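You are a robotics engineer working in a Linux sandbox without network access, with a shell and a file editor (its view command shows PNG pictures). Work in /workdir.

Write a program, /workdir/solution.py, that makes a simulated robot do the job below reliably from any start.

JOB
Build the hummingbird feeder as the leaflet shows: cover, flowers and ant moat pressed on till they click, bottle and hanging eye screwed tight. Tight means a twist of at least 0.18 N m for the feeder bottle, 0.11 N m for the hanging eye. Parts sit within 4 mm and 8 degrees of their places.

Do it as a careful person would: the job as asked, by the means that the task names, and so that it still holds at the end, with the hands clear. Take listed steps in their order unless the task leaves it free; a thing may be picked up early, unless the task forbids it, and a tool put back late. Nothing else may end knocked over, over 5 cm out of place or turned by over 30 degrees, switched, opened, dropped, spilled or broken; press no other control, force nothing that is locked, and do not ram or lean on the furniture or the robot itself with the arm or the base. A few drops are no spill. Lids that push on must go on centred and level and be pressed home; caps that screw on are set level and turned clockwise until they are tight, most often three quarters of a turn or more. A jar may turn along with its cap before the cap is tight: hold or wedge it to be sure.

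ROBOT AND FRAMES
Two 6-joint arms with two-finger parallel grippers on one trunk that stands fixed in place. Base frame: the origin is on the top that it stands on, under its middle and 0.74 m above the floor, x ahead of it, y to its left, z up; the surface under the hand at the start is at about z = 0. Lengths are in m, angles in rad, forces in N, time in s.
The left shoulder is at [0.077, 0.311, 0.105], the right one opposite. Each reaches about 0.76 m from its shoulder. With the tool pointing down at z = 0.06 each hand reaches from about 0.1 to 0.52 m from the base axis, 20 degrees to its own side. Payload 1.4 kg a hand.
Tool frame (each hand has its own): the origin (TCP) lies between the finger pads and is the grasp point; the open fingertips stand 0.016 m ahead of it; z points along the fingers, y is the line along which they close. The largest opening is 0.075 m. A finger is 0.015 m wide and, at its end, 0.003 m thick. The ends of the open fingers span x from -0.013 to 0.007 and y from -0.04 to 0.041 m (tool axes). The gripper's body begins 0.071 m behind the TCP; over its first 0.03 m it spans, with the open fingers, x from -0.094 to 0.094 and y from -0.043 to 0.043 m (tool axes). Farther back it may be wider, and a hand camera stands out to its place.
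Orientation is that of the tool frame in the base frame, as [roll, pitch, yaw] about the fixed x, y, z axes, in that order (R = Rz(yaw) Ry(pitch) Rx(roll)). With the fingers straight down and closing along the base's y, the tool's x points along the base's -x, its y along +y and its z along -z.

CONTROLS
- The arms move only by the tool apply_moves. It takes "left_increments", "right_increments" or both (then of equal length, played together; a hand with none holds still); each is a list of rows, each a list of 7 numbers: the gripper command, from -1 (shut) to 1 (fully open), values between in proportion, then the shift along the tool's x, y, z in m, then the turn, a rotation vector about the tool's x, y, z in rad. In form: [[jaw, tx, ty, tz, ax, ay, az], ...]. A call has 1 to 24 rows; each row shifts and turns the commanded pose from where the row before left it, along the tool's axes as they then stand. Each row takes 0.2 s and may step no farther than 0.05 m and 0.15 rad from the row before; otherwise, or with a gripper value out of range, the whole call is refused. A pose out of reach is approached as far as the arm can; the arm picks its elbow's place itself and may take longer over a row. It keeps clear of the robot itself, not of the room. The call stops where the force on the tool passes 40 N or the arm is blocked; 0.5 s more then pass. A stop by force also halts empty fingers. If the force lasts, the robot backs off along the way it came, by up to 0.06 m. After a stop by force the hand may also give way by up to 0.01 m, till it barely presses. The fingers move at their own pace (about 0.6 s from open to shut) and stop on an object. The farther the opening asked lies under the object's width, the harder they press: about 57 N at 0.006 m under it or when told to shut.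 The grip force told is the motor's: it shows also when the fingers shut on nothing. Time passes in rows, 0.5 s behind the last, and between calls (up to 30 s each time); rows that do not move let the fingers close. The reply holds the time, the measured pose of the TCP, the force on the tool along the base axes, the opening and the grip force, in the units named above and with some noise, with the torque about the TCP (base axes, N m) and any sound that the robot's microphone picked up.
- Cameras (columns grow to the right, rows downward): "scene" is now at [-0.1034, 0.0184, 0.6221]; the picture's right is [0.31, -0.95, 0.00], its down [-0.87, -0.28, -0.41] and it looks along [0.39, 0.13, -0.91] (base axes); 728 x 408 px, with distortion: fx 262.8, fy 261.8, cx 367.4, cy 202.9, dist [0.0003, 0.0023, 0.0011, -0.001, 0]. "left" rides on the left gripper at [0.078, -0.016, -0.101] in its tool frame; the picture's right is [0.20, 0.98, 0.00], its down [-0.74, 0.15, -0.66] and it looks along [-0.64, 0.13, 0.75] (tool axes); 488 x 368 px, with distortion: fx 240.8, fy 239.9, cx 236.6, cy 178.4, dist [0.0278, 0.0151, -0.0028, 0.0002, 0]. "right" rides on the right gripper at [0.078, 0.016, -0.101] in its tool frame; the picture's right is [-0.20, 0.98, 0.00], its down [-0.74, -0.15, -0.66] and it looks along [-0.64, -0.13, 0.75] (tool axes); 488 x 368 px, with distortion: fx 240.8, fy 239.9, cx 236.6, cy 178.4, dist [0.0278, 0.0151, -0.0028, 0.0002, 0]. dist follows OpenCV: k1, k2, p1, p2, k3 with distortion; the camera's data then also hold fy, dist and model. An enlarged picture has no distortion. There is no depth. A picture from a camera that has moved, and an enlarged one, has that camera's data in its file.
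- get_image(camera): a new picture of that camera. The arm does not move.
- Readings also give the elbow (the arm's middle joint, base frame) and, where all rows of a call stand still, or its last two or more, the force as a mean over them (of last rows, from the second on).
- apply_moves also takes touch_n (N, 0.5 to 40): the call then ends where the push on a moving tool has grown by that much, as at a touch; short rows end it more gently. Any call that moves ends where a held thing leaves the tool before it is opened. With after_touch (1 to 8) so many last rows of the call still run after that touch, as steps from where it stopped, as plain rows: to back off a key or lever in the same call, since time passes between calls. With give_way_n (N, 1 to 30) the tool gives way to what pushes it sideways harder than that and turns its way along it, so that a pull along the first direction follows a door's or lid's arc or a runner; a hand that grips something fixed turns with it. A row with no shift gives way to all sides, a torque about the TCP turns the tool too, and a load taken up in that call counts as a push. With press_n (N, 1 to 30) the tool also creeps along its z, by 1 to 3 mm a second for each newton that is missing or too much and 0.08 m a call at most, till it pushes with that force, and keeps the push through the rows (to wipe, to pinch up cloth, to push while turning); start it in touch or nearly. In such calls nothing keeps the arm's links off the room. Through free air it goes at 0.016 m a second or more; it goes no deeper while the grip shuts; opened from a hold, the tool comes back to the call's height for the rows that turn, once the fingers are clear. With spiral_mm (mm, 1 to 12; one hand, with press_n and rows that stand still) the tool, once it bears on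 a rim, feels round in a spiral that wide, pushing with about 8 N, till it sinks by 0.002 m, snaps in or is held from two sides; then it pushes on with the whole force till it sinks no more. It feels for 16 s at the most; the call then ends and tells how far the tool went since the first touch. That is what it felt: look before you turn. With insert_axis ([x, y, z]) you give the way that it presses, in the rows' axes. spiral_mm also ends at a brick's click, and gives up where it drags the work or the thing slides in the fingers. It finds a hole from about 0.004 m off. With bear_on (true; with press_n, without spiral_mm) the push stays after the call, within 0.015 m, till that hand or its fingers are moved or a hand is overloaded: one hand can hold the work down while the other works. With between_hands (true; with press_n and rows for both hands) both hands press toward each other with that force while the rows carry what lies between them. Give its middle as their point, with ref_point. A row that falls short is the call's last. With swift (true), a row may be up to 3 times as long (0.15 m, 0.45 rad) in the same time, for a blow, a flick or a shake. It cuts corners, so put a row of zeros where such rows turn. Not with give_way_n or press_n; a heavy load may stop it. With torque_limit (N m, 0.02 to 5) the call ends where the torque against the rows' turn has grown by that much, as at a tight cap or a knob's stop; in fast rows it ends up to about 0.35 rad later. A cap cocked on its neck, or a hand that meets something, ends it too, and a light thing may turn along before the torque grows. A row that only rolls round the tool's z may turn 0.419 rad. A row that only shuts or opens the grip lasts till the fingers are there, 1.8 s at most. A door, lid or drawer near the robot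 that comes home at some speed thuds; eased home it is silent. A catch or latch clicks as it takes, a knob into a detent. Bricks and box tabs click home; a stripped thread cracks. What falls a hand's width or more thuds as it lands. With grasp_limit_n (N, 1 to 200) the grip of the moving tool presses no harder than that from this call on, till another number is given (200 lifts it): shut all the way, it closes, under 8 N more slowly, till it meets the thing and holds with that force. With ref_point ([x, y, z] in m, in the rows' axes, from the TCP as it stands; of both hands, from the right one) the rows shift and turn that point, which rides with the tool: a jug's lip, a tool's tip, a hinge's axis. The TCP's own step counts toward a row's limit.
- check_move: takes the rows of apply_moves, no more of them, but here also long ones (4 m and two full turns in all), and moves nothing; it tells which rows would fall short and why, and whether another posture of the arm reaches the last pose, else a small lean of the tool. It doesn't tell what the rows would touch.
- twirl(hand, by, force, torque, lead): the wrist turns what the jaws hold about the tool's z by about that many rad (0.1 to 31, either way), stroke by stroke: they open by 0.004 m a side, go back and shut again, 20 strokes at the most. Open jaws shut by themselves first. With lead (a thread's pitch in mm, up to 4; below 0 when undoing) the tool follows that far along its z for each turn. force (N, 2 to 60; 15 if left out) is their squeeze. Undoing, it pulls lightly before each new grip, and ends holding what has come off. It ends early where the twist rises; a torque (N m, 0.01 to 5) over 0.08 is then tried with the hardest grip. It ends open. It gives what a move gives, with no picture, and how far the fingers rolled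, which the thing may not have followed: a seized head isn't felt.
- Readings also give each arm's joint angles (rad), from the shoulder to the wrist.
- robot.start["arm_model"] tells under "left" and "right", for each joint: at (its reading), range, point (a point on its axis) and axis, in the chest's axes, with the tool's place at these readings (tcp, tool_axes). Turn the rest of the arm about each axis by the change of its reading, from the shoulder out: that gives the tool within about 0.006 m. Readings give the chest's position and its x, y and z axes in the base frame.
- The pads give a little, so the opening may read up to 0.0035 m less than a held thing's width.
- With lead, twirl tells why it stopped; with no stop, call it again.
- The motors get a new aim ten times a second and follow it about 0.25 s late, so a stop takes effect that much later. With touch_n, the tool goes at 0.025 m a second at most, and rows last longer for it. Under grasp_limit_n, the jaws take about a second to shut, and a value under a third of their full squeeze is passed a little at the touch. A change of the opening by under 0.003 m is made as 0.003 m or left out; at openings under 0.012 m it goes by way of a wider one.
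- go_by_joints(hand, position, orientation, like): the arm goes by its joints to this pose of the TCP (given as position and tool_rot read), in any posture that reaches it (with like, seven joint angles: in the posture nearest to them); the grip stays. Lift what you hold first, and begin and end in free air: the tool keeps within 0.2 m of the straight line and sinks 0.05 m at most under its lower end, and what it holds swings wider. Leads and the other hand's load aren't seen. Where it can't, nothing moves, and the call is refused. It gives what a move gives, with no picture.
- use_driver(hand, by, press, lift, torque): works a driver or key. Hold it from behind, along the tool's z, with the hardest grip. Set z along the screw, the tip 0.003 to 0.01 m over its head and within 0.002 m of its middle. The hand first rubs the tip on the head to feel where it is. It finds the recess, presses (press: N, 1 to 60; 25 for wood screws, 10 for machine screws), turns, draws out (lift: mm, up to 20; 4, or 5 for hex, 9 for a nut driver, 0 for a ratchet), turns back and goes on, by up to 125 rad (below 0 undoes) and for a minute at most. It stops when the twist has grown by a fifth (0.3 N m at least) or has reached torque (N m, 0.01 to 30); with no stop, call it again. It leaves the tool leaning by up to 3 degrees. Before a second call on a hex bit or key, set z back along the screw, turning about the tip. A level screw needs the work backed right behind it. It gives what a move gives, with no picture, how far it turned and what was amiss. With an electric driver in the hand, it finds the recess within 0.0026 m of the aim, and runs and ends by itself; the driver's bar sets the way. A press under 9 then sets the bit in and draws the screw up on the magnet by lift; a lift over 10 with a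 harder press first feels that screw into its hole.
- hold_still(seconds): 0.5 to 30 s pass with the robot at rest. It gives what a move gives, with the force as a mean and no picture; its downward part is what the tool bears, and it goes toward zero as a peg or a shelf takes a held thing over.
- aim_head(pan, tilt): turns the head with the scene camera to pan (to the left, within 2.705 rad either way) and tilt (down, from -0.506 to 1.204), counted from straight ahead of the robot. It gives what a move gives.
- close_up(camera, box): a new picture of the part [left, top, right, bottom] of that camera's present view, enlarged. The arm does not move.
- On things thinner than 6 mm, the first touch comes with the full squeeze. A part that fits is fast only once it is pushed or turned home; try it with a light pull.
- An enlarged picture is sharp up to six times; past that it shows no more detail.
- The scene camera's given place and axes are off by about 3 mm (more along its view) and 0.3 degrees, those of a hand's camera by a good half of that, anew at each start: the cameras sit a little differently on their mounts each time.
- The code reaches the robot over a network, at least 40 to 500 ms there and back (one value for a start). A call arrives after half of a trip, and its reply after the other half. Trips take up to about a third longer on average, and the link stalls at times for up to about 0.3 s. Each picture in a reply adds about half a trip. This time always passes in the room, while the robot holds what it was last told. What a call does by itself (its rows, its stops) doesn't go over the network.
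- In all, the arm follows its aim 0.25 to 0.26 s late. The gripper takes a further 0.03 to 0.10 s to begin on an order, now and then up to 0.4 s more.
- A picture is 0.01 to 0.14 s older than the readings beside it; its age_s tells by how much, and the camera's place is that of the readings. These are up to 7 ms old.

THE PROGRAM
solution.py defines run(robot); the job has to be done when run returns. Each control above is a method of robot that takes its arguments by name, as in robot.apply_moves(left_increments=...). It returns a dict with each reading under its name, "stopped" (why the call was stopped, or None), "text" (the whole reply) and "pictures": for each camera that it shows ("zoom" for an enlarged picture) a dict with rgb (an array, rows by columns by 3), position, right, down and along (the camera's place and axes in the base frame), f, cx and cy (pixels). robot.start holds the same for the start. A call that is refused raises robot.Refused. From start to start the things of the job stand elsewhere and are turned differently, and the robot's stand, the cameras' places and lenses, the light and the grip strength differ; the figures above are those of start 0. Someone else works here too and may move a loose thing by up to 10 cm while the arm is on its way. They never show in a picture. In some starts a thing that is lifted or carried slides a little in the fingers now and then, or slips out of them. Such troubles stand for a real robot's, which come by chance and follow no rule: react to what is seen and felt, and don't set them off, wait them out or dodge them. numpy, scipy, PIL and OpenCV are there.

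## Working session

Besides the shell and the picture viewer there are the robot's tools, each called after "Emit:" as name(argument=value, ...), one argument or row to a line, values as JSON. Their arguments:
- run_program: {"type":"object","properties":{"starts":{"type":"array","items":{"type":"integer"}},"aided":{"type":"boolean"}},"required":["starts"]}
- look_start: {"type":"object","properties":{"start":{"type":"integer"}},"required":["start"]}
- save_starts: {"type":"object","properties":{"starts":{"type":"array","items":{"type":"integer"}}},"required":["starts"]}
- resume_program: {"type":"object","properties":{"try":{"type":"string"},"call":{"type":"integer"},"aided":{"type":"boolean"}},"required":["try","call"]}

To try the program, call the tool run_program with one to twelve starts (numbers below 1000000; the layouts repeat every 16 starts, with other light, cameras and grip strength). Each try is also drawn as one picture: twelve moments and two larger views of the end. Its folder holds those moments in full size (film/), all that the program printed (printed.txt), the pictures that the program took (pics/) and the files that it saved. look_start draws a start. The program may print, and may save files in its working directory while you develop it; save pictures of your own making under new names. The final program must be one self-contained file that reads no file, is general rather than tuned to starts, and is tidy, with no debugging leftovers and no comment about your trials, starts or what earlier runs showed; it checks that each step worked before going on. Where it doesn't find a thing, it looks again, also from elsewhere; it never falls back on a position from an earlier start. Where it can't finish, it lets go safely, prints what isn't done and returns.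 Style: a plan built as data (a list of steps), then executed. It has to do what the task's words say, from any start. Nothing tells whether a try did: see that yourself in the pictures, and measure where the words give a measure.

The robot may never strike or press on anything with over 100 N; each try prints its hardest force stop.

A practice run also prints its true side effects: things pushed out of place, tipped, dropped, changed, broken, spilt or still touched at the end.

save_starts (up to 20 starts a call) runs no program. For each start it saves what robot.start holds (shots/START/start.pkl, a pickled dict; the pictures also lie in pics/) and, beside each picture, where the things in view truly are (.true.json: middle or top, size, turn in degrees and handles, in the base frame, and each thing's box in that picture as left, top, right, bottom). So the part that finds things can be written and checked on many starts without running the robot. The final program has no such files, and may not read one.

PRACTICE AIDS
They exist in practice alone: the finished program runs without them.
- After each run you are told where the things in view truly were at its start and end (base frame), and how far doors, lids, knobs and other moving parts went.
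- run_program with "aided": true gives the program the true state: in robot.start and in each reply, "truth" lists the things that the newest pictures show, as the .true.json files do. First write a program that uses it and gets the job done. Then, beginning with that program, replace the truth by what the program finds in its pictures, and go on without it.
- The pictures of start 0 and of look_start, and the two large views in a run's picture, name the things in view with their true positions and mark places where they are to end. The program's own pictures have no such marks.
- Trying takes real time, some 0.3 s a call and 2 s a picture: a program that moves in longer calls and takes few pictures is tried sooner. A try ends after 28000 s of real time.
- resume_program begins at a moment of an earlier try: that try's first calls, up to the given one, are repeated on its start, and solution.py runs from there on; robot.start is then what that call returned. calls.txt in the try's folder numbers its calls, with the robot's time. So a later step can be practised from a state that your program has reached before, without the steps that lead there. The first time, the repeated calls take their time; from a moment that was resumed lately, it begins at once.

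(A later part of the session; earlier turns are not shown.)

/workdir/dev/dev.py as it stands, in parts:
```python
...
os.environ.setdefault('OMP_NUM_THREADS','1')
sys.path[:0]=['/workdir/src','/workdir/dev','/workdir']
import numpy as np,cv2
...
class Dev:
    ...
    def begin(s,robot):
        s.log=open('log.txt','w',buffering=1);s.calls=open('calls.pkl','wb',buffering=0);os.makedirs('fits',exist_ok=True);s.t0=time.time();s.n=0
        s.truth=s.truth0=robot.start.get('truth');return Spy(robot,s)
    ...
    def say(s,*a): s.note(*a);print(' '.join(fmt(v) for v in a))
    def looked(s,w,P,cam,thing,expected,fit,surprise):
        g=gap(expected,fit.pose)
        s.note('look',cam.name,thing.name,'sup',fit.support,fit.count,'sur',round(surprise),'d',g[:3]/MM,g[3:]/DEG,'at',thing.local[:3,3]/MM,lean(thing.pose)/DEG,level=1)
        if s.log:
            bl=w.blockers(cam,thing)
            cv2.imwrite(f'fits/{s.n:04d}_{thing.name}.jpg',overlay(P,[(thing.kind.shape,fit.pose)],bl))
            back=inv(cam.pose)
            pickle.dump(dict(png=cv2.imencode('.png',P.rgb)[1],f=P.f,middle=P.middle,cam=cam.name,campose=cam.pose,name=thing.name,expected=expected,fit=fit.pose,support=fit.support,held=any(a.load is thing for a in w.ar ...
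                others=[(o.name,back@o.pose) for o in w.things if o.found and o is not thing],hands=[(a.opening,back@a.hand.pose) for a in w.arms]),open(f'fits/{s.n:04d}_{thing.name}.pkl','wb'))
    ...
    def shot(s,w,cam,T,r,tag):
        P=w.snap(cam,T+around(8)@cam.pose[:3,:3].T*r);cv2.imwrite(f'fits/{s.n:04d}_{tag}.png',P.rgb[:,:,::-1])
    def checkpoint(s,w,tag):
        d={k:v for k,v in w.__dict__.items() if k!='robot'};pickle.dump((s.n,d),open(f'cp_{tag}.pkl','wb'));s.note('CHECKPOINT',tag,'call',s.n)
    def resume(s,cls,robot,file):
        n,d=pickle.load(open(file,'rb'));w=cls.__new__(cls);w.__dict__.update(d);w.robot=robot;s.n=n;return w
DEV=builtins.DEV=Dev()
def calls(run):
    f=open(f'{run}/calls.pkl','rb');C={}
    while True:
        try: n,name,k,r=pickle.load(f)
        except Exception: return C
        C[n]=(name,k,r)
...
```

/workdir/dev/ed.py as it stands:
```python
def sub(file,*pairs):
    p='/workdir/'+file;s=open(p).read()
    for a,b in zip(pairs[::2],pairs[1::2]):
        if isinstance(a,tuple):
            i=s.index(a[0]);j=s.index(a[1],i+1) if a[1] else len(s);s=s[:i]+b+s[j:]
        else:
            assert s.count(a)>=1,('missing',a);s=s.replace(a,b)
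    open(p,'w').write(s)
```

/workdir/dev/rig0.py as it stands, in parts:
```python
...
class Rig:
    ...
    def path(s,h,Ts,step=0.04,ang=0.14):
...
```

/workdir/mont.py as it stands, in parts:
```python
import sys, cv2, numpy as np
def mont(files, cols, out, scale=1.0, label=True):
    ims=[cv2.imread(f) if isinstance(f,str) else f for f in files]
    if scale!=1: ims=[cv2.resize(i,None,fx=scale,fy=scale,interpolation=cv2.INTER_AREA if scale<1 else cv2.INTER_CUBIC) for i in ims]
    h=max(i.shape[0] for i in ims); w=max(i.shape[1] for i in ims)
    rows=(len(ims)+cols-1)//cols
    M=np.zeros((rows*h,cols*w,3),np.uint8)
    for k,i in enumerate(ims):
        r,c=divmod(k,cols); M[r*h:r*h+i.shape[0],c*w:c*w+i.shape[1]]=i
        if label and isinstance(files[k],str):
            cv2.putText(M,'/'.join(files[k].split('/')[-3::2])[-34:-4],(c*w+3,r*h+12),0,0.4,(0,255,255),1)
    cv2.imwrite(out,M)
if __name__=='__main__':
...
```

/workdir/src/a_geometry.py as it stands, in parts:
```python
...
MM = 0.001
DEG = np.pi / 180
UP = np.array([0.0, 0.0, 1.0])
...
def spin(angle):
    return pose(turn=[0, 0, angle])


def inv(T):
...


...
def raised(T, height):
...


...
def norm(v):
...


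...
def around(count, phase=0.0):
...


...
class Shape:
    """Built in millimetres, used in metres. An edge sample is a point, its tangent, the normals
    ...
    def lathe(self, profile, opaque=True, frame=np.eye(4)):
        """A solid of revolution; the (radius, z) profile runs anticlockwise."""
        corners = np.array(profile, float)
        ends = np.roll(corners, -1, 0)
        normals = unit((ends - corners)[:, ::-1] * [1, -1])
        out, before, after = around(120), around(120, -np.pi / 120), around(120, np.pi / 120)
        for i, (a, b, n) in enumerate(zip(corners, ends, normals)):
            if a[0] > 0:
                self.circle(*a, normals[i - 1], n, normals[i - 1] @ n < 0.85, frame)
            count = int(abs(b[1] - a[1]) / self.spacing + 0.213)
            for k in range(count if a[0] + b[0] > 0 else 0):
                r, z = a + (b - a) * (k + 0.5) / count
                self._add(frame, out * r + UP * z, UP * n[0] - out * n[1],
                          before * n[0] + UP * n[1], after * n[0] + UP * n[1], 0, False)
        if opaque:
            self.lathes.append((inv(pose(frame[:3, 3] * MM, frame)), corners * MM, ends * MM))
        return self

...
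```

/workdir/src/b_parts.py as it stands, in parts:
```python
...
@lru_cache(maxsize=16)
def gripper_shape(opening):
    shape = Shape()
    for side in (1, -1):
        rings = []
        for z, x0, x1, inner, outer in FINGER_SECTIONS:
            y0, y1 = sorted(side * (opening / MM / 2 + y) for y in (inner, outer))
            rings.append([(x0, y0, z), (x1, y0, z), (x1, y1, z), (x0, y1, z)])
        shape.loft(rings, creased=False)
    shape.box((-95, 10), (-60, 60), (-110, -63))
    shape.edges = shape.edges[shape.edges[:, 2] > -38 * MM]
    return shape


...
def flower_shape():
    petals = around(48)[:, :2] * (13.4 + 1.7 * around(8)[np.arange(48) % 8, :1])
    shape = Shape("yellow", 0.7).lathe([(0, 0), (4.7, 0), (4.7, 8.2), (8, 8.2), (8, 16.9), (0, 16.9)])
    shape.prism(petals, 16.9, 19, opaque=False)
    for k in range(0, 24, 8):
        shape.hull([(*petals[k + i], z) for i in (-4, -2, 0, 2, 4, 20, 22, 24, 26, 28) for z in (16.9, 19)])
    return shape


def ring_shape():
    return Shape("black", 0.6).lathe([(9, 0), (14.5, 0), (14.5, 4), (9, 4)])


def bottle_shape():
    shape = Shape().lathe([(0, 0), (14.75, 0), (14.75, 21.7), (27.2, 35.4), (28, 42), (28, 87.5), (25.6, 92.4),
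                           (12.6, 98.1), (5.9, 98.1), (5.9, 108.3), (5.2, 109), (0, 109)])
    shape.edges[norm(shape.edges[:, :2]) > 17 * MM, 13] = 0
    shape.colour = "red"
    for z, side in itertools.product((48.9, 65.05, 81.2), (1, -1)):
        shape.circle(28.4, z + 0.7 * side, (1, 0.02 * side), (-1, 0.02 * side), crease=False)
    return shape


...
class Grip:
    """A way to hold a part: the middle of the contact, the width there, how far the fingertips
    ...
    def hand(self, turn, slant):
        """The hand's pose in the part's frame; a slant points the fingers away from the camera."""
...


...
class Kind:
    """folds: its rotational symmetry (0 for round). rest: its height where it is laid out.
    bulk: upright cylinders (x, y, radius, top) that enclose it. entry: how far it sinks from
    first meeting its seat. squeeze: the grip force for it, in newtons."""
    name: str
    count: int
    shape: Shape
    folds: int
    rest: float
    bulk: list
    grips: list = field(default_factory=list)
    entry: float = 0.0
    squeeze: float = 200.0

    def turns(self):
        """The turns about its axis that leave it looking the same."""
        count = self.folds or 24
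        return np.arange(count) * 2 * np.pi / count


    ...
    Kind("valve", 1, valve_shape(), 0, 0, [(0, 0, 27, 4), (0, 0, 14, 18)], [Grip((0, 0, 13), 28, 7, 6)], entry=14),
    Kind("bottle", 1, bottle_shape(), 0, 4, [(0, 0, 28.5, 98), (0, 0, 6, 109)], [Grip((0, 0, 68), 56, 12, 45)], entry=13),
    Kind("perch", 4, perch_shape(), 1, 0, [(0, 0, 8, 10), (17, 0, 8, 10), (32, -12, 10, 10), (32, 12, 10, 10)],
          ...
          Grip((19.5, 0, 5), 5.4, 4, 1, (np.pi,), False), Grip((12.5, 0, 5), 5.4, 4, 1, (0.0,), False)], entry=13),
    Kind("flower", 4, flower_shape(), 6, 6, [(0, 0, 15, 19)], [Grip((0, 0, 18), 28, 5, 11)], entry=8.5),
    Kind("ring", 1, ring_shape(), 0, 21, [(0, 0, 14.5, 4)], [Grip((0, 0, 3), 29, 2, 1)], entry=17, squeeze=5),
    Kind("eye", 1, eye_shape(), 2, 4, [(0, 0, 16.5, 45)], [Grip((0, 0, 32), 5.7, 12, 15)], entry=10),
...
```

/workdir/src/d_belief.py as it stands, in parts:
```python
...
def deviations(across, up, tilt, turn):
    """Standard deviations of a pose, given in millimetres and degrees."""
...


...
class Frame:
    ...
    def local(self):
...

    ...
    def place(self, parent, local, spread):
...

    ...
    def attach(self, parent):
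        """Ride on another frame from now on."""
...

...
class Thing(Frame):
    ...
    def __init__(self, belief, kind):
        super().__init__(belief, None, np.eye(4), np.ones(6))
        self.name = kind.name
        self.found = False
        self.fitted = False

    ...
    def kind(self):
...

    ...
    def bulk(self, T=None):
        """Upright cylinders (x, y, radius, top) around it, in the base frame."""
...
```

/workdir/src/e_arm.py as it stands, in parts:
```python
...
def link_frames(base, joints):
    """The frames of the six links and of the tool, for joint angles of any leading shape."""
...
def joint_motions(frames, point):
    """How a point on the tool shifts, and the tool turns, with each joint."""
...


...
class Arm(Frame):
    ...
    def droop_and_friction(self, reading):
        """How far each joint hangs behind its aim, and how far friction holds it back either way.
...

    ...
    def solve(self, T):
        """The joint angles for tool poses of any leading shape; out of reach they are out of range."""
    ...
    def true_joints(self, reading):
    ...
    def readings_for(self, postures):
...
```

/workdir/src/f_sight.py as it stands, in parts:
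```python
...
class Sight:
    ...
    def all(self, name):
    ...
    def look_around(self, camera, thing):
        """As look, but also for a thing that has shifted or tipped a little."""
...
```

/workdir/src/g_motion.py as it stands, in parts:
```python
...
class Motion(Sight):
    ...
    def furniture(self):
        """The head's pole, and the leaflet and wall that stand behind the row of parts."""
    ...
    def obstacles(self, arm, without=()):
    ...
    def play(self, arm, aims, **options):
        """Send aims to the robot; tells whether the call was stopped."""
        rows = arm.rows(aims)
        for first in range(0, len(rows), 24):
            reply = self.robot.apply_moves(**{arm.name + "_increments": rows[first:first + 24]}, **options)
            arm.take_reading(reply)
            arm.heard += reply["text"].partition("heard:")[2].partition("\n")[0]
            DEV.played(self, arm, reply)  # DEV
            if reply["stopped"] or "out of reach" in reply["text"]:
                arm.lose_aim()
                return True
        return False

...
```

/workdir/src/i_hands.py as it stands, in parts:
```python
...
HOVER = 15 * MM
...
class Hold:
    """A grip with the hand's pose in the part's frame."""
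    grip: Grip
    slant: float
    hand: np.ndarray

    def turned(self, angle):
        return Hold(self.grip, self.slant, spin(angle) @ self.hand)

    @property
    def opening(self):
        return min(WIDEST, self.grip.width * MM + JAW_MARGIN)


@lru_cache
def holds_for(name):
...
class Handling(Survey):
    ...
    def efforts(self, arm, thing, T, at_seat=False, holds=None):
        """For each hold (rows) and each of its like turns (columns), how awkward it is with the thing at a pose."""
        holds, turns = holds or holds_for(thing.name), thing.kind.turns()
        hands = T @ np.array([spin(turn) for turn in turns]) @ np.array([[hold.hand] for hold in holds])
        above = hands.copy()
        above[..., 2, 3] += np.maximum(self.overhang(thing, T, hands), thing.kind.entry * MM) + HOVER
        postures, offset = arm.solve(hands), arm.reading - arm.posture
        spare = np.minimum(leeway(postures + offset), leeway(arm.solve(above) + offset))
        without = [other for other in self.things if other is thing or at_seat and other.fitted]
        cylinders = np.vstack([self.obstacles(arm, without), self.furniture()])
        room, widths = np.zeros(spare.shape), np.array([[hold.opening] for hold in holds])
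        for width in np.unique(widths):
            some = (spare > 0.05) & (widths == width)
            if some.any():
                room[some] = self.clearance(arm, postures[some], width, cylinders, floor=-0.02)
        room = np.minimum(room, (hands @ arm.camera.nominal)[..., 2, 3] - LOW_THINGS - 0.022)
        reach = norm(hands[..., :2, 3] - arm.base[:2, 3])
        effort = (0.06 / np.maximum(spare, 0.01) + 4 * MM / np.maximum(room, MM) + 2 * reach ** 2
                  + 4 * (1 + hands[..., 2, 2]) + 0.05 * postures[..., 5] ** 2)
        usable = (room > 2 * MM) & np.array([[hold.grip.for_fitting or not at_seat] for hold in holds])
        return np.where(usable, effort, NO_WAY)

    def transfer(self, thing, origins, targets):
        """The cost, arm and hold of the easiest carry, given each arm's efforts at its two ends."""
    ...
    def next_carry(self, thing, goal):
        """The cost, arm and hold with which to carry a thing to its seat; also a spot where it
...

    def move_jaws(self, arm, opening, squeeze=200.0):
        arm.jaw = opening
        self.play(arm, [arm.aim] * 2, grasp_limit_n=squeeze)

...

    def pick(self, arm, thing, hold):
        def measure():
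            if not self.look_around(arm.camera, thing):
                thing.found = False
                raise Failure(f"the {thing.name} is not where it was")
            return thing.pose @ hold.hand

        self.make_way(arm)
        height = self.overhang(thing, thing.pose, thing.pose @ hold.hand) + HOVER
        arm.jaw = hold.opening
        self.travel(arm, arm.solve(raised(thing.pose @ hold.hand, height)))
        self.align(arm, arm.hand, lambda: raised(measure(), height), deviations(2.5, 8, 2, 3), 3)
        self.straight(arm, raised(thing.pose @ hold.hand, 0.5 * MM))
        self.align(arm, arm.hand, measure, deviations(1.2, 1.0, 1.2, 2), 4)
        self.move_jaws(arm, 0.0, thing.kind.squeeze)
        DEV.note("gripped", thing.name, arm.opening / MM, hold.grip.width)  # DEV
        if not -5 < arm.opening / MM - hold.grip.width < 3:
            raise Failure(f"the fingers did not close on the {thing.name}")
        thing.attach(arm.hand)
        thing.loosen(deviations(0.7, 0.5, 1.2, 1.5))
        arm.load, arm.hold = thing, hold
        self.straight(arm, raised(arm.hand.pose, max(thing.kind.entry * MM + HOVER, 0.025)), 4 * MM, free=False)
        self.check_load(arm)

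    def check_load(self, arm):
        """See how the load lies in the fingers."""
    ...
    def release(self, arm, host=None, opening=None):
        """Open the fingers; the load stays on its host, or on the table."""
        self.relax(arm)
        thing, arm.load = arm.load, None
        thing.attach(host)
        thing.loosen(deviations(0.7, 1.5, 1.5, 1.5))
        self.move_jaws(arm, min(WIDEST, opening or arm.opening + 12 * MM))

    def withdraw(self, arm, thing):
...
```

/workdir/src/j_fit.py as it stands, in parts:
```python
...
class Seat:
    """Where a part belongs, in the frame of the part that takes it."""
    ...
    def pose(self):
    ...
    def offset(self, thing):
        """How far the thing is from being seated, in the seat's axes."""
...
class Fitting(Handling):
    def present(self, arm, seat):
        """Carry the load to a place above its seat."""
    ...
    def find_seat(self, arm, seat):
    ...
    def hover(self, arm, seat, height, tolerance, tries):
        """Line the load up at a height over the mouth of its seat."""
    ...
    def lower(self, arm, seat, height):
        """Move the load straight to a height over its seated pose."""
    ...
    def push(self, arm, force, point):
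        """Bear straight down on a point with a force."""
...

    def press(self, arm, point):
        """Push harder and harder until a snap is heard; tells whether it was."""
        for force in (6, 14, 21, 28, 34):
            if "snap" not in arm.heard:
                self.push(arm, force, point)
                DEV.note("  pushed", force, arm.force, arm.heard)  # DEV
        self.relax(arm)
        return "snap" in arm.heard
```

View /workdir/tmp/a.png

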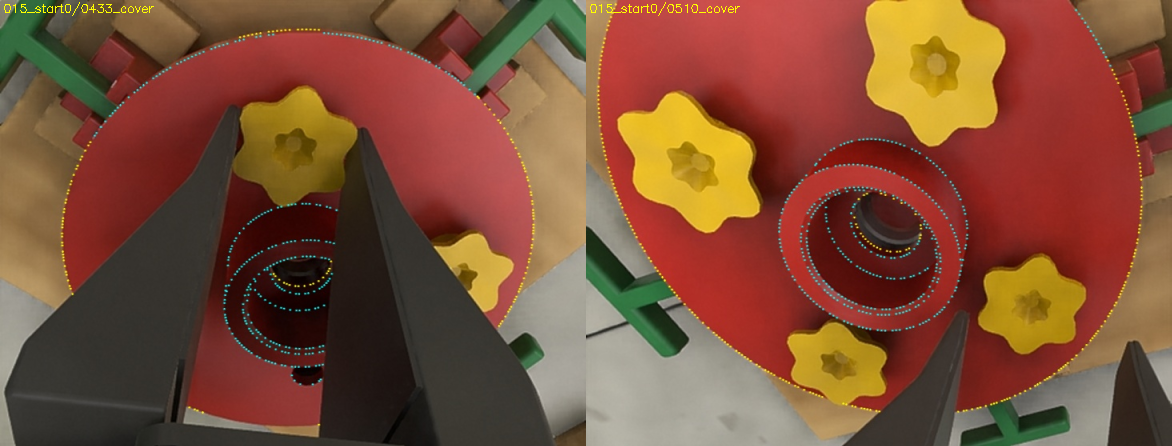

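```bash
cd /workdir && cat > tmp/e.py <<'E'
import sys;sys.path.insert(0,'/workdir/dev')
from ed import sub
sub('src/g_motion.py','''reply["text"].partition("heard:")[2].partition("\\n")[0]''','''str(reply.get("heard") or "")''')
sub('src/b_parts.py','(13.4 + 1.7 *','(13.56 + 1.72 *','11)], entry=8.5','11)], entry=7.4','(4.7, 8.2), (8, 8.2), (8, 16.9)','(4.7, 7.4), (8, 7.4), (8, 16.9)')
sub('src/i_hands.py',('''        without = [other for''','''        room, widths'''),'''        cylinders = self.obstacles(arm, [thing])
        surrounds = (norm(cylinders[:, :2] - T[:2, 3]) < 5 * MM) & (cylinders[:, 3] > thing.bulk(T)[0, 3]) & at_seat
        cylinders = np.vstack([cylinders[~surrounds], self.furniture()])
''','def pick(self','def take_hold(self','''        arm.load, arm.hold = thing, hold
''','''        arm.load, arm.hold = thing, hold

    def pick(self, arm, thing, hold):
        self.take_hold(arm, thing, hold)
''')
sub('src/j_fit.py','''    def press(''','''    def turn(self, arm, seat, angle, force, step, **options):
        """Turn the load about the axis of its seat while bearing down on it."""
        axis, start = seat.pose, arm.hand.pose
        angles = np.linspace(0, angle, int(abs(angle) / step) + 2)[1:]
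        readings = arm.readings_for(arm.solve(np.array([axis @ spin(a) @ inv(axis) @ start for a in angles])))
        aims = []
        for before, reading in zip([arm.reading, *readings], readings):
            droop, friction = arm.droop_and_friction(reading)
            J = joint_motions(link_frames(arm.carrier, arm.true_joints(reading)), axis[:3, 3])
            strain = np.clip(10 * (reading - before) / abs(angles[0]), -1, 1)
            aims.append(reading + droop + strain * friction - J[2] * force / STIFFNESS)
        return self.play(arm, aims, **options)

    def press(''')
E
python3 tmp/e.py
cat > solution.py <<'E'
import sys;sys.path.insert(0,'/workdir/dev')
from dev import *
from j_fit import *
Z=lambda z,x=0:pose([x*MM,0,z*MM])
def run(robot):
    w=DEV.resume(Fitting,DEV.begin(robot),'/workdir/runs/015_start0/cp_flower.pkl')
    arm=w.arms[0];cover=w.all('cover')[0]
    def done():
        w.release(arm,seat.host);w.withdraw(arm,t)
        if t.name=='ring':t.place(cover,seat.local,deviations(.5,2,3,1))
        w.find_seat(arm,seat);w.look_around(arm.camera,t);o=seat.offset(t);DEV.say('off',o[:3]/MM,o[3:]/DEG,arm.heard);t.fitted=True
    seat=Seat(cover,pose(around(4,np.pi/4)[1]*.042+UP*2.6*MM));t=w.all('flower')[1];arm.heard=''
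    c,arm,h=w.transfer(t,*[[w.efforts(a,t,t.pose,True) for a in w.arms]]*2)
    w.take_hold(arm,t,h);w.press(arm,t.pose[:3,3]);done()
    seat=Seat(cover,Z(10.7));t=w.all('ring')[0];arm.heard=''
    c,arm,h,spot=w.next_carry(t,raised(seat.pose,.017));w.pick(arm,t,h);w.present(arm,seat)
    w.hover(arm,seat,HOVER,deviations(2,8,1,2),2)
    w.lower(arm,seat,20*MM);w.hover(arm,seat,3*MM,deviations(.4,1.5,.8,1.2),5)
    w.lower(arm,seat,14*MM);w.measure(arm,seat);done()
    DEV.shot(w,arm.camera,t.pose[:3,3],0.03,'ring');DEV.checkpoint(w,'ring')
    seat=Seat(cover,Z(14.7));t=w.all('bottle')[0]
    c,arm,h,spot=w.next_carry(t,seat.pose);w.pick(arm,t,h)
    DEV.shot(w,w.scene,seat.pose[:3,3],0.03,'ring')
    w.present(arm,seat)
    w.hover(arm,seat,HOVER,deviations(2,8,1,2),2)
    DEV.shot(w,arm.camera,t.pose[:3,3],0.04,'over');DEV.shot(w,w.scene,t.pose[:3,3],0.04,'over');DEV.checkpoint(w,'overbottle')
    w.lower(arm,seat,16*MM);w.hover(arm,seat,3*MM,deviations(.4,1.5,.8,1.2),5)
    w.lower(arm,seat,7*MM);w.measure(arm,seat);w.push(arm,5,t.pose[:3,3]);w.measure(arm,seat);DEV.checkpoint(w,'inbottle')
E
```

```text
(no output)
```

Emit:
resume_program(
  try="015_start0",
  call=511,
)

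```text
start 0: the program crashed; ended at 740 s after 24 calls; force stops 0; side effects: bf board is still touched; bf seal is still touched; picture: runs/016_start0/film.png
truly, at the start (base frame, m): float valve middle [0.293, 0.004, 0.009], turned -90.0 degrees; perch middle [0.4, -0.011, 0.005], turned 173.0 degrees; perch middle [0.342, -0.076, 0.005], turned 175.0 degrees; perch middle [0.416, -0.151, 0.005], turned -162.0 degrees; perch middle [0.321, -0.217, 0.005], turned 159.0 degrees; sealing ring middle [0.371, 0.363, 0.023], turned -96.0 degrees; feeder cover middle [0.187, -0.142, 0.014], turned -113.0 degrees; flower port middle [0.312, 0.512, 0.016], turned -96.0 degrees; flower port middle [0.306, 0.457, 0.016], turned -96.0 degrees; flower port middle [0.3, 0.403, 0.016], turned -96.0 degrees; flower port middle [0.294, 0.348, 0.016], turned -96.0 degrees; feeder bottle middle [0.384, 0.477, 0.059], turned -96.0 degrees; ant moat middle [0.287, -0.311, 0.017], turned -99.0 degrees; hanging eye middle [0.378, 0.422, 0.026], turned -96.0 degrees; parts board middle [0.349, 0.433, 0.011], turned -96.0 degrees; feeder dish middle [0.288, 0.15, 0.02], turned -90.0 degrees
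truly, at the end (base frame, m): float valve middle [0.288, 0.15, 0.019], turned -61.0 degrees; perch middle [0.367, 0.15, 0.023], turned 0.0 degrees; perch middle [0.209, 0.15, 0.023], turned 180.0 degrees; perch middle [0.287, 0.071, 0.023], turned -90.0 degrees; perch middle [0.288, 0.229, 0.023], turned 90.0 degrees; sealing ring middle [0.371, 0.365, 0.023], turned -105.0 degrees; feeder cover middle [0.288, 0.15, 0.042], turned -90.0 degrees; flower port middle [0.317, 0.18, 0.04], turned 120.0 degrees; flower port middle [0.258, 0.12, 0.04], turned 178.0 degrees; flower port middle [0.258, 0.18, 0.04], turned -60.0 degrees; flower port middle [0.317, 0.12, 0.041], turned -120.0 degrees; feeder bottle middle [0.384, 0.478, 0.059], turned -96.0 degrees; ant moat middle [0.287, -0.311, 0.017], turned -99.0 degrees; hanging eye middle [0.378, 0.423, 0.026], turned -96.0 degrees; parts board middle [0.35, 0.434, 0.011], turned -96.0 degrees; feeder dish middle [0.288, 0.15, 0.02], turned -90.0 degrees
off [-0.2 -0.2 -0.1] [0.0 0.0 -2.5] snap
Traceback (most recent call last):
  File "solution.py", line 16, in run
    c,arm,h,spot=w.next_carry(t,raised(seat.pose,.017));w.pick(arm,t,h);w.present(arm,seat)
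                                                        ~~~~~~^^^^^^^^^
  File "/workdir/src/i_hands.py", line 144, in pick
    self.take_hold(arm, thing, hold)
    ~~~~~~~~~~~~~~^^^^^^^^^^^^^^^^^^
  File "/workdir/src/i_hands.py", line 138, in take_hold
    raise Failure(f"the fingers did not close on the {thing.name}")
e_arm.Failure: the fingers did not close on the ring
```

```bash
cd /workdir && grep 'offset\|gripped\|pushed\|CHECK\|!!\| off \|look.*ring\|look.*bottle' runs/016_start0/log.txt | cut -c1-200; tail -3 runs/015_start0/calls.txt | cut -c1-150
```

```text
 516  711.0 gripped flower 27.30 28
 517  712.5   pushed 6 [-0.1 0.0 8.0] 
 518  713.9   pushed 14 [1.2 -0.8 17.9] 
 519  715.3 !! apply_moves None heard: snap
 519  715.3   pushed 21 [0.4 -0.3 23.0] snap
 525  721.5 off [-0.2 -0.2 -0.1] [0.0 0.0 -2.5] snap
 528  730.4 .look left ring sup 0.81 362 sur 4 d [0.8 -0.3 1.4] [-0.5 0.4 -0.6] at [375.1 360.8 20.5] 0.23
 530  732.9 .look left ring sup 0.81 360 sur 1 d [0.1 -0.1 0.2] [-0.2 -0.5 0.4] at [375.1 360.8 20.5] 0.30
 532  735.2 .look left ring sup 0.82 366 sur 0 d [0.1 0.0 0.2] [-0.1 -0.4 0.4] at [375.1 360.8 20.5] 0.34
 534  737.7 .look left ring sup 0.80 366 sur 3 d [-0.2 -0.0 -0.3] [0.1 0.7 -0.7] at [375.1 360.8 20.5] 0.30
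 535  740.1 gripped ring 22.90 29
509 701.8 s apply_moves
510 701.9 s close_up
511 702.3 s close_up
```

```bash
cd /workdir && awk '$1>=526' runs/016_start0/log.txt | grep -v 'look\|follow' | cut -c1-150;  f=runs/016_start0/fits; python3 mont.py tmp/a.png 2 0.8 $f/0528_ring.jpg $f/0534_ring.jpg; python3 - <<'E'
import sys;sys.path.insert(0,'/workdir/dev')
from dev import *
C=calls('runs/016_start0');print(C[535][2]['left_finger_force'],C[516][2]['left_finger_force'])
E
```

```text
 526  728.2 ..  at left [407.3 307.1 98.2] F [0.7 -0.2 0.3] M [0.0 -4.0 6.0] w 45.20 strain [16.3 6.6 1.8 9.5 1.3 23.3]
 527  730.4 ..  at left [371.9 362.3 54.6] F [-0.9 -0.5 0.8] M [-3.0 -1.0 2.0] w 45.20 strain [0.4 0.6 0.3 0.6 0.6 0.6]
 528  730.4   align [3.0 -0.4 0.3] [-0.3 -0.5 0.7]
 528  730.4 .  trim [3.0 -0.4 0.3] [-0.3 -0.5 0.7] step [0.0 7.0 -12.4 0.0 4.2 -12.1]
 529  732.9 ..  at left [373.0 362.6 56.1] F [-3.3 -0.6 -0.7] M [6.0 -3.0 -2.0] w 45.20 strain [0.3 0.7 -0.8 0.2 0.9 -0.7]
 530  732.9   align [1.3 -0.5 -0.8] [-0.3 -0.3 -0.4]
 531  735.2 ..  at left [374.7 362.1 39.5] F [0.8 -0.7 1.0] M [2.0 4.0 6.0] w 45.20 strain [0.6 0.7 0.7 -0.7 0.5 0.8]
 532  735.2   align [-0.3 0.1 -1.5] [0.0 0.1 -0.5]
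 532  735.2 .  trim [-0.3 0.1 -1.5] [0.0 0.1 -0.5] step [0.0 5.3 0.0 0.0 0.0 5.2]
 533  737.7 ..  at left [374.4 362.2 37.5] F [0.4 0.2 0.0] M [-4.0 4.0 3.0] w 45.20 strain [0.4 0.5 0.4 -0.5 0.4 0.4]
 534  737.7   align [-0.3 -0.1 0.6] [0.0 -0.3 0.6]
 535  740.1 ..  at left [375.4 361.1 37.8] F [-0.3 -1.0 1.7] M [1.0 -3.0 6.0] w 22.90 strain [0.3 0.6 0.4 -0.3 -0.5 0.5]
 535  740.1 gripped ring 22.90 29
3.7 57.0
```

View /workdir/tmp/a.png

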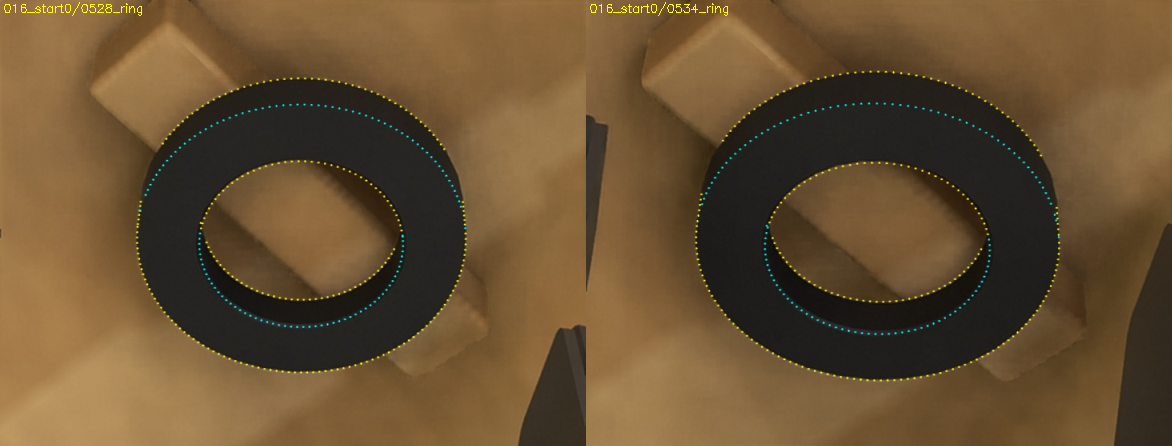

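```bash
cd /workdir && cat > tmp/e.py <<'E'
import sys;sys.path.insert(0,'/workdir/dev')
from ed import sub
sub('src/b_parts.py','squeeze=5','squeeze=2')
sub('src/i_hands.py','if not -5 <','if not -8 <')
sub('solution.py','''w.pick(arm,t,h);w.present(arm,seat)
''','''w.pick(arm,t,h);DEV.checkpoint(w,'ringheld');w.present(arm,seat)
''')
E
python3 tmp/e.py
```

```text
(no output)
```

Emit:
resume_program(
  try="015_start0",
  call=511,
)

```text
start 0: the program ran to its end; ended at 813 s after 87 calls; force stops 0; side effects: bf bottle is still touched; picture: runs/017_start0/film.png
truly, at the start (base frame, m): float valve middle [0.293, 0.004, 0.009], turned -90.0 degrees; perch middle [0.4, -0.011, 0.005], turned 173.0 degrees; perch middle [0.342, -0.076, 0.005], turned 175.0 degrees; perch middle [0.416, -0.151, 0.005], turned -162.0 degrees; perch middle [0.321, -0.217, 0.005], turned 159.0 degrees; sealing ring middle [0.371, 0.363, 0.023], turned -96.0 degrees; feeder cover middle [0.187, -0.142, 0.014], turned -113.0 degrees; flower port middle [0.312, 0.512, 0.016], turned -96.0 degrees; flower port middle [0.306, 0.457, 0.016], turned -96.0 degrees; flower port middle [0.3, 0.403, 0.016], turned -96.0 degrees; flower port middle [0.294, 0.348, 0.016], turned -96.0 degrees; feeder bottle middle [0.384, 0.477, 0.059], turned -96.0 degrees; ant moat middle [0.287, -0.311, 0.017], turned -99.0 degrees; hanging eye middle [0.378, 0.422, 0.026], turned -96.0 degrees; parts board middle [0.349, 0.433, 0.011], turned -96.0 degrees; feeder dish middle [0.288, 0.15, 0.02], turned -90.0 degrees
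truly, at the end (base frame, m): float valve middle [0.288, 0.15, 0.019], turned -61.0 degrees; perch middle [0.367, 0.149, 0.023], turned 0.0 degrees; perch middle [0.209, 0.149, 0.023], turned -180.0 degrees; perch middle [0.288, 0.071, 0.023], turned -90.0 degrees; perch middle [0.288, 0.229, 0.023], turned 90.0 degrees; sealing ring middle [0.289, 0.147, 0.046], turned -175.0 degrees; feeder cover middle [0.288, 0.15, 0.042], turned -90.0 degrees; flower port middle [0.317, 0.179, 0.04], turned 120.0 degrees; flower port middle [0.258, 0.12, 0.04], turned -178.0 degrees; flower port middle [0.258, 0.179, 0.04], turned -60.0 degrees; flower port middle [0.317, 0.12, 0.041], turned -120.0 degrees; feeder bottle middle [0.287, 0.15, 0.11], turned 169.0 degrees; ant moat middle [0.287, -0.311, 0.017], turned -99.0 degrees; hanging eye middle [0.378, 0.423, 0.026], turned -96.0 degrees; feeder dish middle [0.288, 0.15, 0.02], turned -90.0 degrees; leaflet middle [0.565, 0.195, 0.133], turned -89.0 degrees
off [-0.1 -0.3 -0.1] [0.1 0.0 1.7] snap
off [0.0 0.0 0.0] [0.0 0.0 0.0]
```

```bash
cd /workdir && awk '$1>=530' runs/017_start0/log.txt | grep 'offset\|gripped\|pushed\|CHECK\|!!\| off \|look.*ring\|look.*bottle'  | cut -c1-200
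```

```text
 531  733.6 .look left ring sup 0.81 363 sur 1 d [0.1 0.0 0.1] [-0.2 0.3 -0.4] at [375.1 360.9 20.5] 0.30
 532  736.2 gripped ring 23.90 29
 534  739.5 .look left ring sup 0.31 310 sur 0 d [-0.9 -2.1 2.1] [-2.2 -0.5 -0.7] at [1.3 0.6 17.2] 0.30
 535  739.5 .look left ring sup 0.65 312 sur 92 d [-0.3 -3.8 19.5] [-10.2 -4.1 -3.6] at [-8.3 2.2 33.9] 11.75
 535  739.5 CHECKPOINT ringheld call 535
 537  744.4 .look left ring sup 0.65 312 sur 4 d [-0.0 -0.1 1.1] [-0.5 -0.2 -0.2] at [-8.7 2.3 34.5] 0.56
 538  744.4   offset [-0.8 0.4 29.7] [-0.5 -0.0 -0.0]
 540  747.3 .look left ring sup 0.65 312 sur 2 d [-0.0 -0.1 0.6] [-0.3 -0.9 0.9] at [-8.8 2.3 34.7] 0.27
 541  747.3   offset [0.2 -1.2 19.9] [-0.3 -0.1 0.0]
 543  750.4 .look left ring sup 0.64 311 sur 1 d [-0.0 -0.0 0.3] [-0.1 0.2 -0.5] at [-8.9 2.3 34.8] 0.19
 544  750.4   offset [-0.6 0.9 20.3] [0.2 -0.0 0.0]
 546  753.5 .look left ring sup 0.63 311 sur 0 d [0.0 -0.0 0.1] [0.0 0.3 -0.5] at [-8.9 2.3 34.8] 0.16
 547  753.5   offset [-0.2 -0.5 20.0] [-0.1 0.0 0.0]
 549  756.1 .look left ring sup 0.63 310 sur 0 d [-0.0 -0.0 0.1] [-0.0 0.2 -0.4] at [-8.9 2.3 34.8] 0.17
 550  756.1   offset [1.0 -1.1 14.6] [-0.1 -0.1 0.0]
 554  759.3 .look left ring sup 0.35 258 sur 0 d [1.2 7.5 -5.5] [-1.2 -2.3 -1.7] at [0.0 0.0 10.7] 0.06
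 555  759.3 .look left ring sup 0.41 268 sur 0 d [1.1 7.3 -3.9] [-0.9 3.6 -9.4] at [0.0 0.0 10.7] 0.06
 556  759.3 .look left ring sup 0.42 255 sur 0 d [1.2 7.4 -4.6] [-1.3 -0.8 -3.4] at [0.0 0.0 10.7] 0.06
 556  759.3 off [0.0 0.0 0.0] [0.0 0.0 0.0] 
 557  759.3 CHECKPOINT ring call 557
 560  770.2 .look left bottle sup 0.85 661 sur 10 d [-0.4 0.5 3.3] [0.1 -0.7 0.8] at [388.3 475.6 3.2] 0.02
 562  774.4 .look left bottle sup 0.91 670 sur 4 d [0.6 0.6 0.1] [-0.3 0.1 0.1] at [388.2 475.6 3.3] 0.11
 564  776.8 .look left bottle sup 0.90 677 sur 7 d [-0.4 -0.3 -0.4] [-0.2 0.3 -0.1] at [388.2 475.6 3.3] 0.14
 565  778.8 gripped bottle 54.30 56
 567  781.6 .look left bottle sup 0.90 655 sur 1 d [0.0 0.4 0.1] [-0.3 0.4 -0.4] at [13.8 0.1 71.1] 0.33
 571  790.6 .look left bottle sup 0.88 668 sur 0 d [0.1 -0.0 -0.0] [0.0 -0.7 0.5] at [13.8 0.1 71.1] 0.67
 572  790.6   offset [-1.3 -1.1 27.3] [-0.3 0.7 0.0]
 574  790.6 CHECKPOINT overbottle call 574
 576  793.7 .look left bottle sup 0.87 657 sur 0 d [0.0 0.0 0.1] [-0.0 0.7 -0.5] at [13.8 0.1 71.1] 0.25
 577  793.7   offset [0.3 -0.2 18.3] [0.3 -0.2 -0.0]
 579  796.5 .look left bottle sup 0.87 661 sur 0 d [0.0 -0.0 0.0] [-0.0 0.6 -0.5] at [13.8 0.1 71.1] 0.31
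 580  796.5   offset [0.6 0.6 17.4] [0.3 -0.1 0.0]
 582  799.2 .look left bottle sup 0.87 667 sur 0 d [-0.0 0.0 -0.0] [0.0 -0.3 0.2] at [13.8 0.1 71.1] 0.12
 583  799.2   offset [0.3 0.9 16.6] [0.1 -0.1 -0.0]
 585  802.0 .look left bottle sup 0.87 667 sur 0 d [-0.0 0.0 0.0] [-0.0 -0.3 0.2] at [13.8 0.1 71.1] 0.31
 586  802.0   offset [1.0 1.0 17.0] [0.1 -0.3 -0.0]
 588  804.7 .look left bottle sup 0.87 661 sur 0 d [-0.1 0.0 -0.0] [-0.0 0.4 -0.3] at [13.8 0.1 71.1] 0.10
 589  804.7   offset [0.8 0.2 16.1] [-0.0 -0.1 -0.0]
 591  807.6 .look left bottle sup 0.85 666 sur 0 d [-0.1 0.0 -0.0] [-0.0 -0.4 0.2] at [13.8 0.1 71.1] 0.23
 592  807.6   offset [-0.1 -0.5 16.2] [-0.2 0.1 -0.0]
 594  810.4 .look left bottle sup 0.86 664 sur 0 d [-0.0 0.0 0.1] [-0.0 0.3 -0.3] at [13.8 0.1 71.1] 0.95
 595  810.4   offset [0.9 0.7 14.2] [0.8 -0.6 0.0]
 597  812.3 .look left bottle sup 0.85 663 sur 1 d [-0.1 0.0 -0.0] [-0.0 -0.3 0.1] at [13.8 0.1 71.1] 1.02
 598  812.3   offset [0.7 0.1 12.7] [0.8 -0.6 -0.0]
 598  812.3 CHECKPOINT inbottle call 598
```

```bash
cd /workdir && f=runs/017_start0/fits; python3 mont.py tmp/a.png 3 0.62 $f/0534_ring.jpg $f/0550_cover.jpg $f/0556_ring.jpg; python3 mont.py tmp/b.png 3 0.8 $f/0568_ring.png $f/0573_over.png $f/0574_over.png; python3 mont.py tmp/a.png 1 0.8 tmp/a.png tmp/b.png
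```

```text
(no output)
```

View /workdir/tmp/a.png

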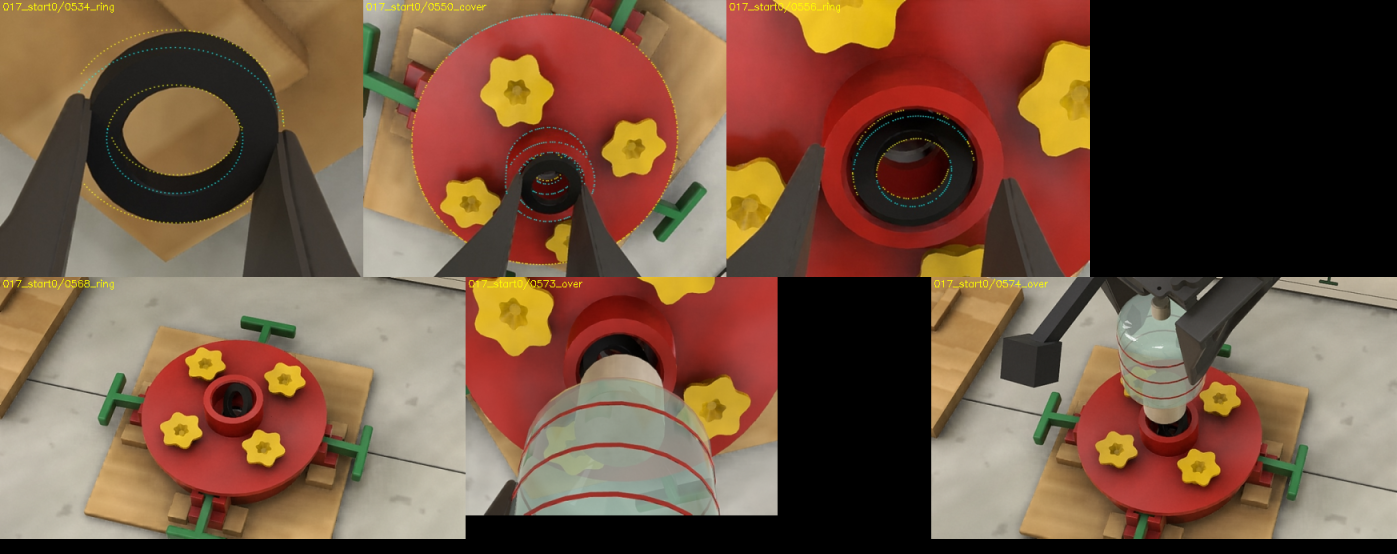

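```bash
cd /workdir && cat > tmp/e.py <<'E'
import sys;sys.path.insert(0,'/workdir/dev')
from ed import sub
sub('src/a_geometry.py','self.lathes.append((inv(pose','self.lathes.append((np.linalg.inv(pose')
sub('src/b_parts.py',', squeeze=2',', soft=True','    squeeze: float = 200.0','    soft: bool = False','squeeze: the grip force for it, in newtons.','soft: it goes oval in a grip.',
('def ring_shape','def bottle_shape'),'''def ring_shape(squash=np.eye(4)):
    return Shape("black", 0.6).lathe([(9, 0), (14.5, 0), (14.5, 4), (9, 4)], frame=squash)


''','Grip((0, 0, 68), 56,','Grip((0, 0, 68), 55.5,')
sub('src/d_belief.py','''        self.found = False
''','''        self.squashed = None
        self.found = False
''','''    @property
    def centre''','''    @property
    def shape(self):
        return self.squashed or self.kind.shape

    @property
    def centre''')
import re
for f in ('f_sight','g_motion'):
    s=open(f'src/{f}.py').read();s=re.sub(r'(thing|other|load)\.kind\.shape',r'\1.shape',s);open(f'src/{f}.py','w').write(s)
sub('dev/dev.py','thing.kind.shape','thing.shape','w.robot=robot;s.n=n;','w.robot=robot;s.n=n;[t.__dict__.setdefault("squashed",None) for t in w.things];')
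sub('src/i_hands.py','if not -8 <','if not -4 <','opening, squeeze=200.0):','opening):',' * 2, grasp_limit_n=squeeze)',' * 2)',
'self.move_jaws(arm, 0.0, thing.kind.squeeze)','self.move_jaws(arm, (hold.grip.width - 1.5) * MM if thing.kind.soft else 0.0)',
'''        arm.load, arm.hold = thing, hold
''','''        arm.load, arm.hold = thing, hold
        if thing.kind.soft:
            across, share = thing.local[1, :3], 1 - arm.opening / MM / hold.grip.width
            thing.squashed = ring_shape(pose(turn=np.eye(3) - share * np.outer(across, across)))
''','''        thing.attach(host)
''','''        thing.squashed = None
        thing.attach(host)
''')
E
python3 tmp/e.py
```

```text
(no output)
```

Emit:
resume_program(
  try="015_start0",
  call=511,
)

```text
start 0: the program ran to its end; ended at 819 s after 92 calls; force stops 0; side effects: bf bottle is still touched; picture: runs/018_start0/film.png
truly, at the start (base frame, m): float valve middle [0.293, 0.004, 0.009], turned -90.0 degrees; perch middle [0.4, -0.011, 0.005], turned 173.0 degrees; perch middle [0.342, -0.076, 0.005], turned 175.0 degrees; perch middle [0.416, -0.151, 0.005], turned -162.0 degrees; perch middle [0.321, -0.217, 0.005], turned 159.0 degrees; sealing ring middle [0.371, 0.363, 0.023], turned -96.0 degrees; feeder cover middle [0.187, -0.142, 0.014], turned -113.0 degrees; flower port middle [0.312, 0.512, 0.016], turned -96.0 degrees; flower port middle [0.306, 0.457, 0.016], turned -96.0 degrees; flower port middle [0.3, 0.403, 0.016], turned -96.0 degrees; flower port middle [0.294, 0.348, 0.016], turned -96.0 degrees; feeder bottle middle [0.384, 0.477, 0.059], turned -96.0 degrees; ant moat middle [0.287, -0.311, 0.017], turned -99.0 degrees; hanging eye middle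 [0.378, 0.422, 0.026], turned -96.0 degrees; parts board middle [0.349, 0.433, 0.011], turned -96.0 degrees; feeder dish middle [0.288, 0.15, 0.02], turned -90.0 degrees
truly, at the end (base frame, m): float valve middle [0.288, 0.15, 0.019], turned -61.0 degrees; perch middle [0.367, 0.15, 0.023], turned 0.0 degrees; perch middle [0.209, 0.149, 0.023], turned -180.0 degrees; perch middle [0.288, 0.071, 0.023], turned -90.0 degrees; perch middle [0.288, 0.229, 0.023], turned 90.0 degrees; sealing ring middle [0.289, 0.149, 0.04], turned -2.0 degrees; feeder cover middle [0.288, 0.15, 0.042], turned -90.0 degrees; flower port middle [0.317, 0.18, 0.04], turned 120.0 degrees; flower port middle [0.258, 0.12, 0.04], turned -179.0 degrees; flower port middle [0.258, 0.179, 0.04], turned -60.0 degrees; flower port middle [0.317, 0.12, 0.041], turned -120.0 degrees; feeder bottle middle [0.288, 0.15, 0.106], turned 169.0 degrees; ant moat middle [0.287, -0.311, 0.017], turned -99.0 degrees; hanging eye middle [0.378, 0.422, 0.026], turned -96.0 degrees; feeder dish middle [0.288, 0.15, 0.02], turned -90.0 degrees; leaflet middle [0.565, 0.195, 0.133], turned -89.0 degrees
off [0.1 -0.2 -0.2] [0.0 0.0 0.8] snap
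off [-0.2 -1.0 -1.3] [0.3 -2.0 0.0]
```

```bash
cd /workdir && awk '$1>=530' runs/018_start0/log.txt | grep 'offset\|gripped\|pushed\|CHECK\|!!\| off \|look.*ring'  | cut -c1-200
```

```text
 530  732.7 gripped ring 27.60 29
 532  736.0 .look left ring sup 0.75 347 sur 3 d [0.6 0.2 -0.4] [0.0 -2.0 2.4] at [0.5 -0.0 17.5] 0.25
 532  736.0 CHECKPOINT ringheld call 532
 535  743.6 .look left ring sup 0.70 348 sur 3 d [0.0 0.0 -0.3] [0.4 -1.5 1.8] at [0.6 -0.0 17.4] 0.18
 536  743.6   offset [-1.1 0.3 30.7] [-0.0 0.1 0.0]
 538  746.5 .look left ring sup 0.75 348 sur 1 d [-0.0 0.0 -0.1] [0.0 -1.0 1.1] at [0.6 -0.0 17.4] 0.26
 539  746.5   offset [-0.0 -1.1 20.5] [0.2 0.1 0.0]
 541  749.6 .look left ring sup 0.76 348 sur 0 d [-0.0 -0.0 0.1] [-0.0 -0.8 0.8] at [0.6 -0.0 17.4] 0.94
 542  749.6   offset [0.4 2.2 20.8] [0.8 -0.2 0.0]
 544  752.6 .look left ring sup 0.76 347 sur 1 d [-0.0 -0.0 0.0] [0.0 -0.8 0.9] at [0.6 -0.0 17.4] 1.07
 545  752.6   offset [1.1 0.7 18.7] [0.9 -0.5 0.0]
 547  755.6 .look left ring sup 0.75 346 sur 0 d [0.0 -0.0 0.0] [-0.0 -0.6 0.7] at [0.6 -0.0 17.4] 0.62
 548  755.6   offset [-0.4 0.1 20.6] [0.5 -0.0 0.0]
 550  758.3 .look left ring sup 0.73 348 sur 2 d [-0.0 0.0 -0.1] [-0.0 -0.5 0.7] at [0.6 -0.0 17.4] 0.32
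 551  758.3   offset [-0.7 -0.8 17.7] [-0.3 0.3 -0.0]
 556  763.5 .look left ring sup 0.86 129 sur 6 d [-0.8 -0.7 1.8] [-1.2 1.2 1.2] at [-0.2 -1.0 9.4] 2.01
 556  763.5 off [-0.2 -1.0 -1.3] [0.3 -2.0 0.0] 
 557  763.5 CHECKPOINT ring call 557
 570  784.1 gripped bottle 54.30 55.50
 577  795.7   offset [-0.4 0.2 27.1] [-0.3 0.3 -0.0]
 579  795.7 CHECKPOINT overbottle call 579
 582  798.9   offset [0.7 0.9 16.1] [-0.1 0.1 0.0]
 585  801.9   offset [1.0 1.6 17.1] [0.1 -0.1 -0.0]
 588  804.8   offset [0.6 0.7 16.8] [0.0 -0.0 -0.0]
 591  807.8   offset [-1.7 -3.1 13.0] [-0.6 0.5 0.0]
 594  810.7   offset [0.2 1.0 16.7] [0.1 0.1 0.0]
 597  813.5   offset [1.3 2.5 18.1] [0.4 -0.1 -0.0]
 600  816.5   offset [0.1 0.7 8.2] [0.1 -0.1 0.0]
 603  818.6   offset [0.2 0.3 8.2] [0.2 -0.1 -0.0]
 603  818.6 CHECKPOINT inbottle call 603
```

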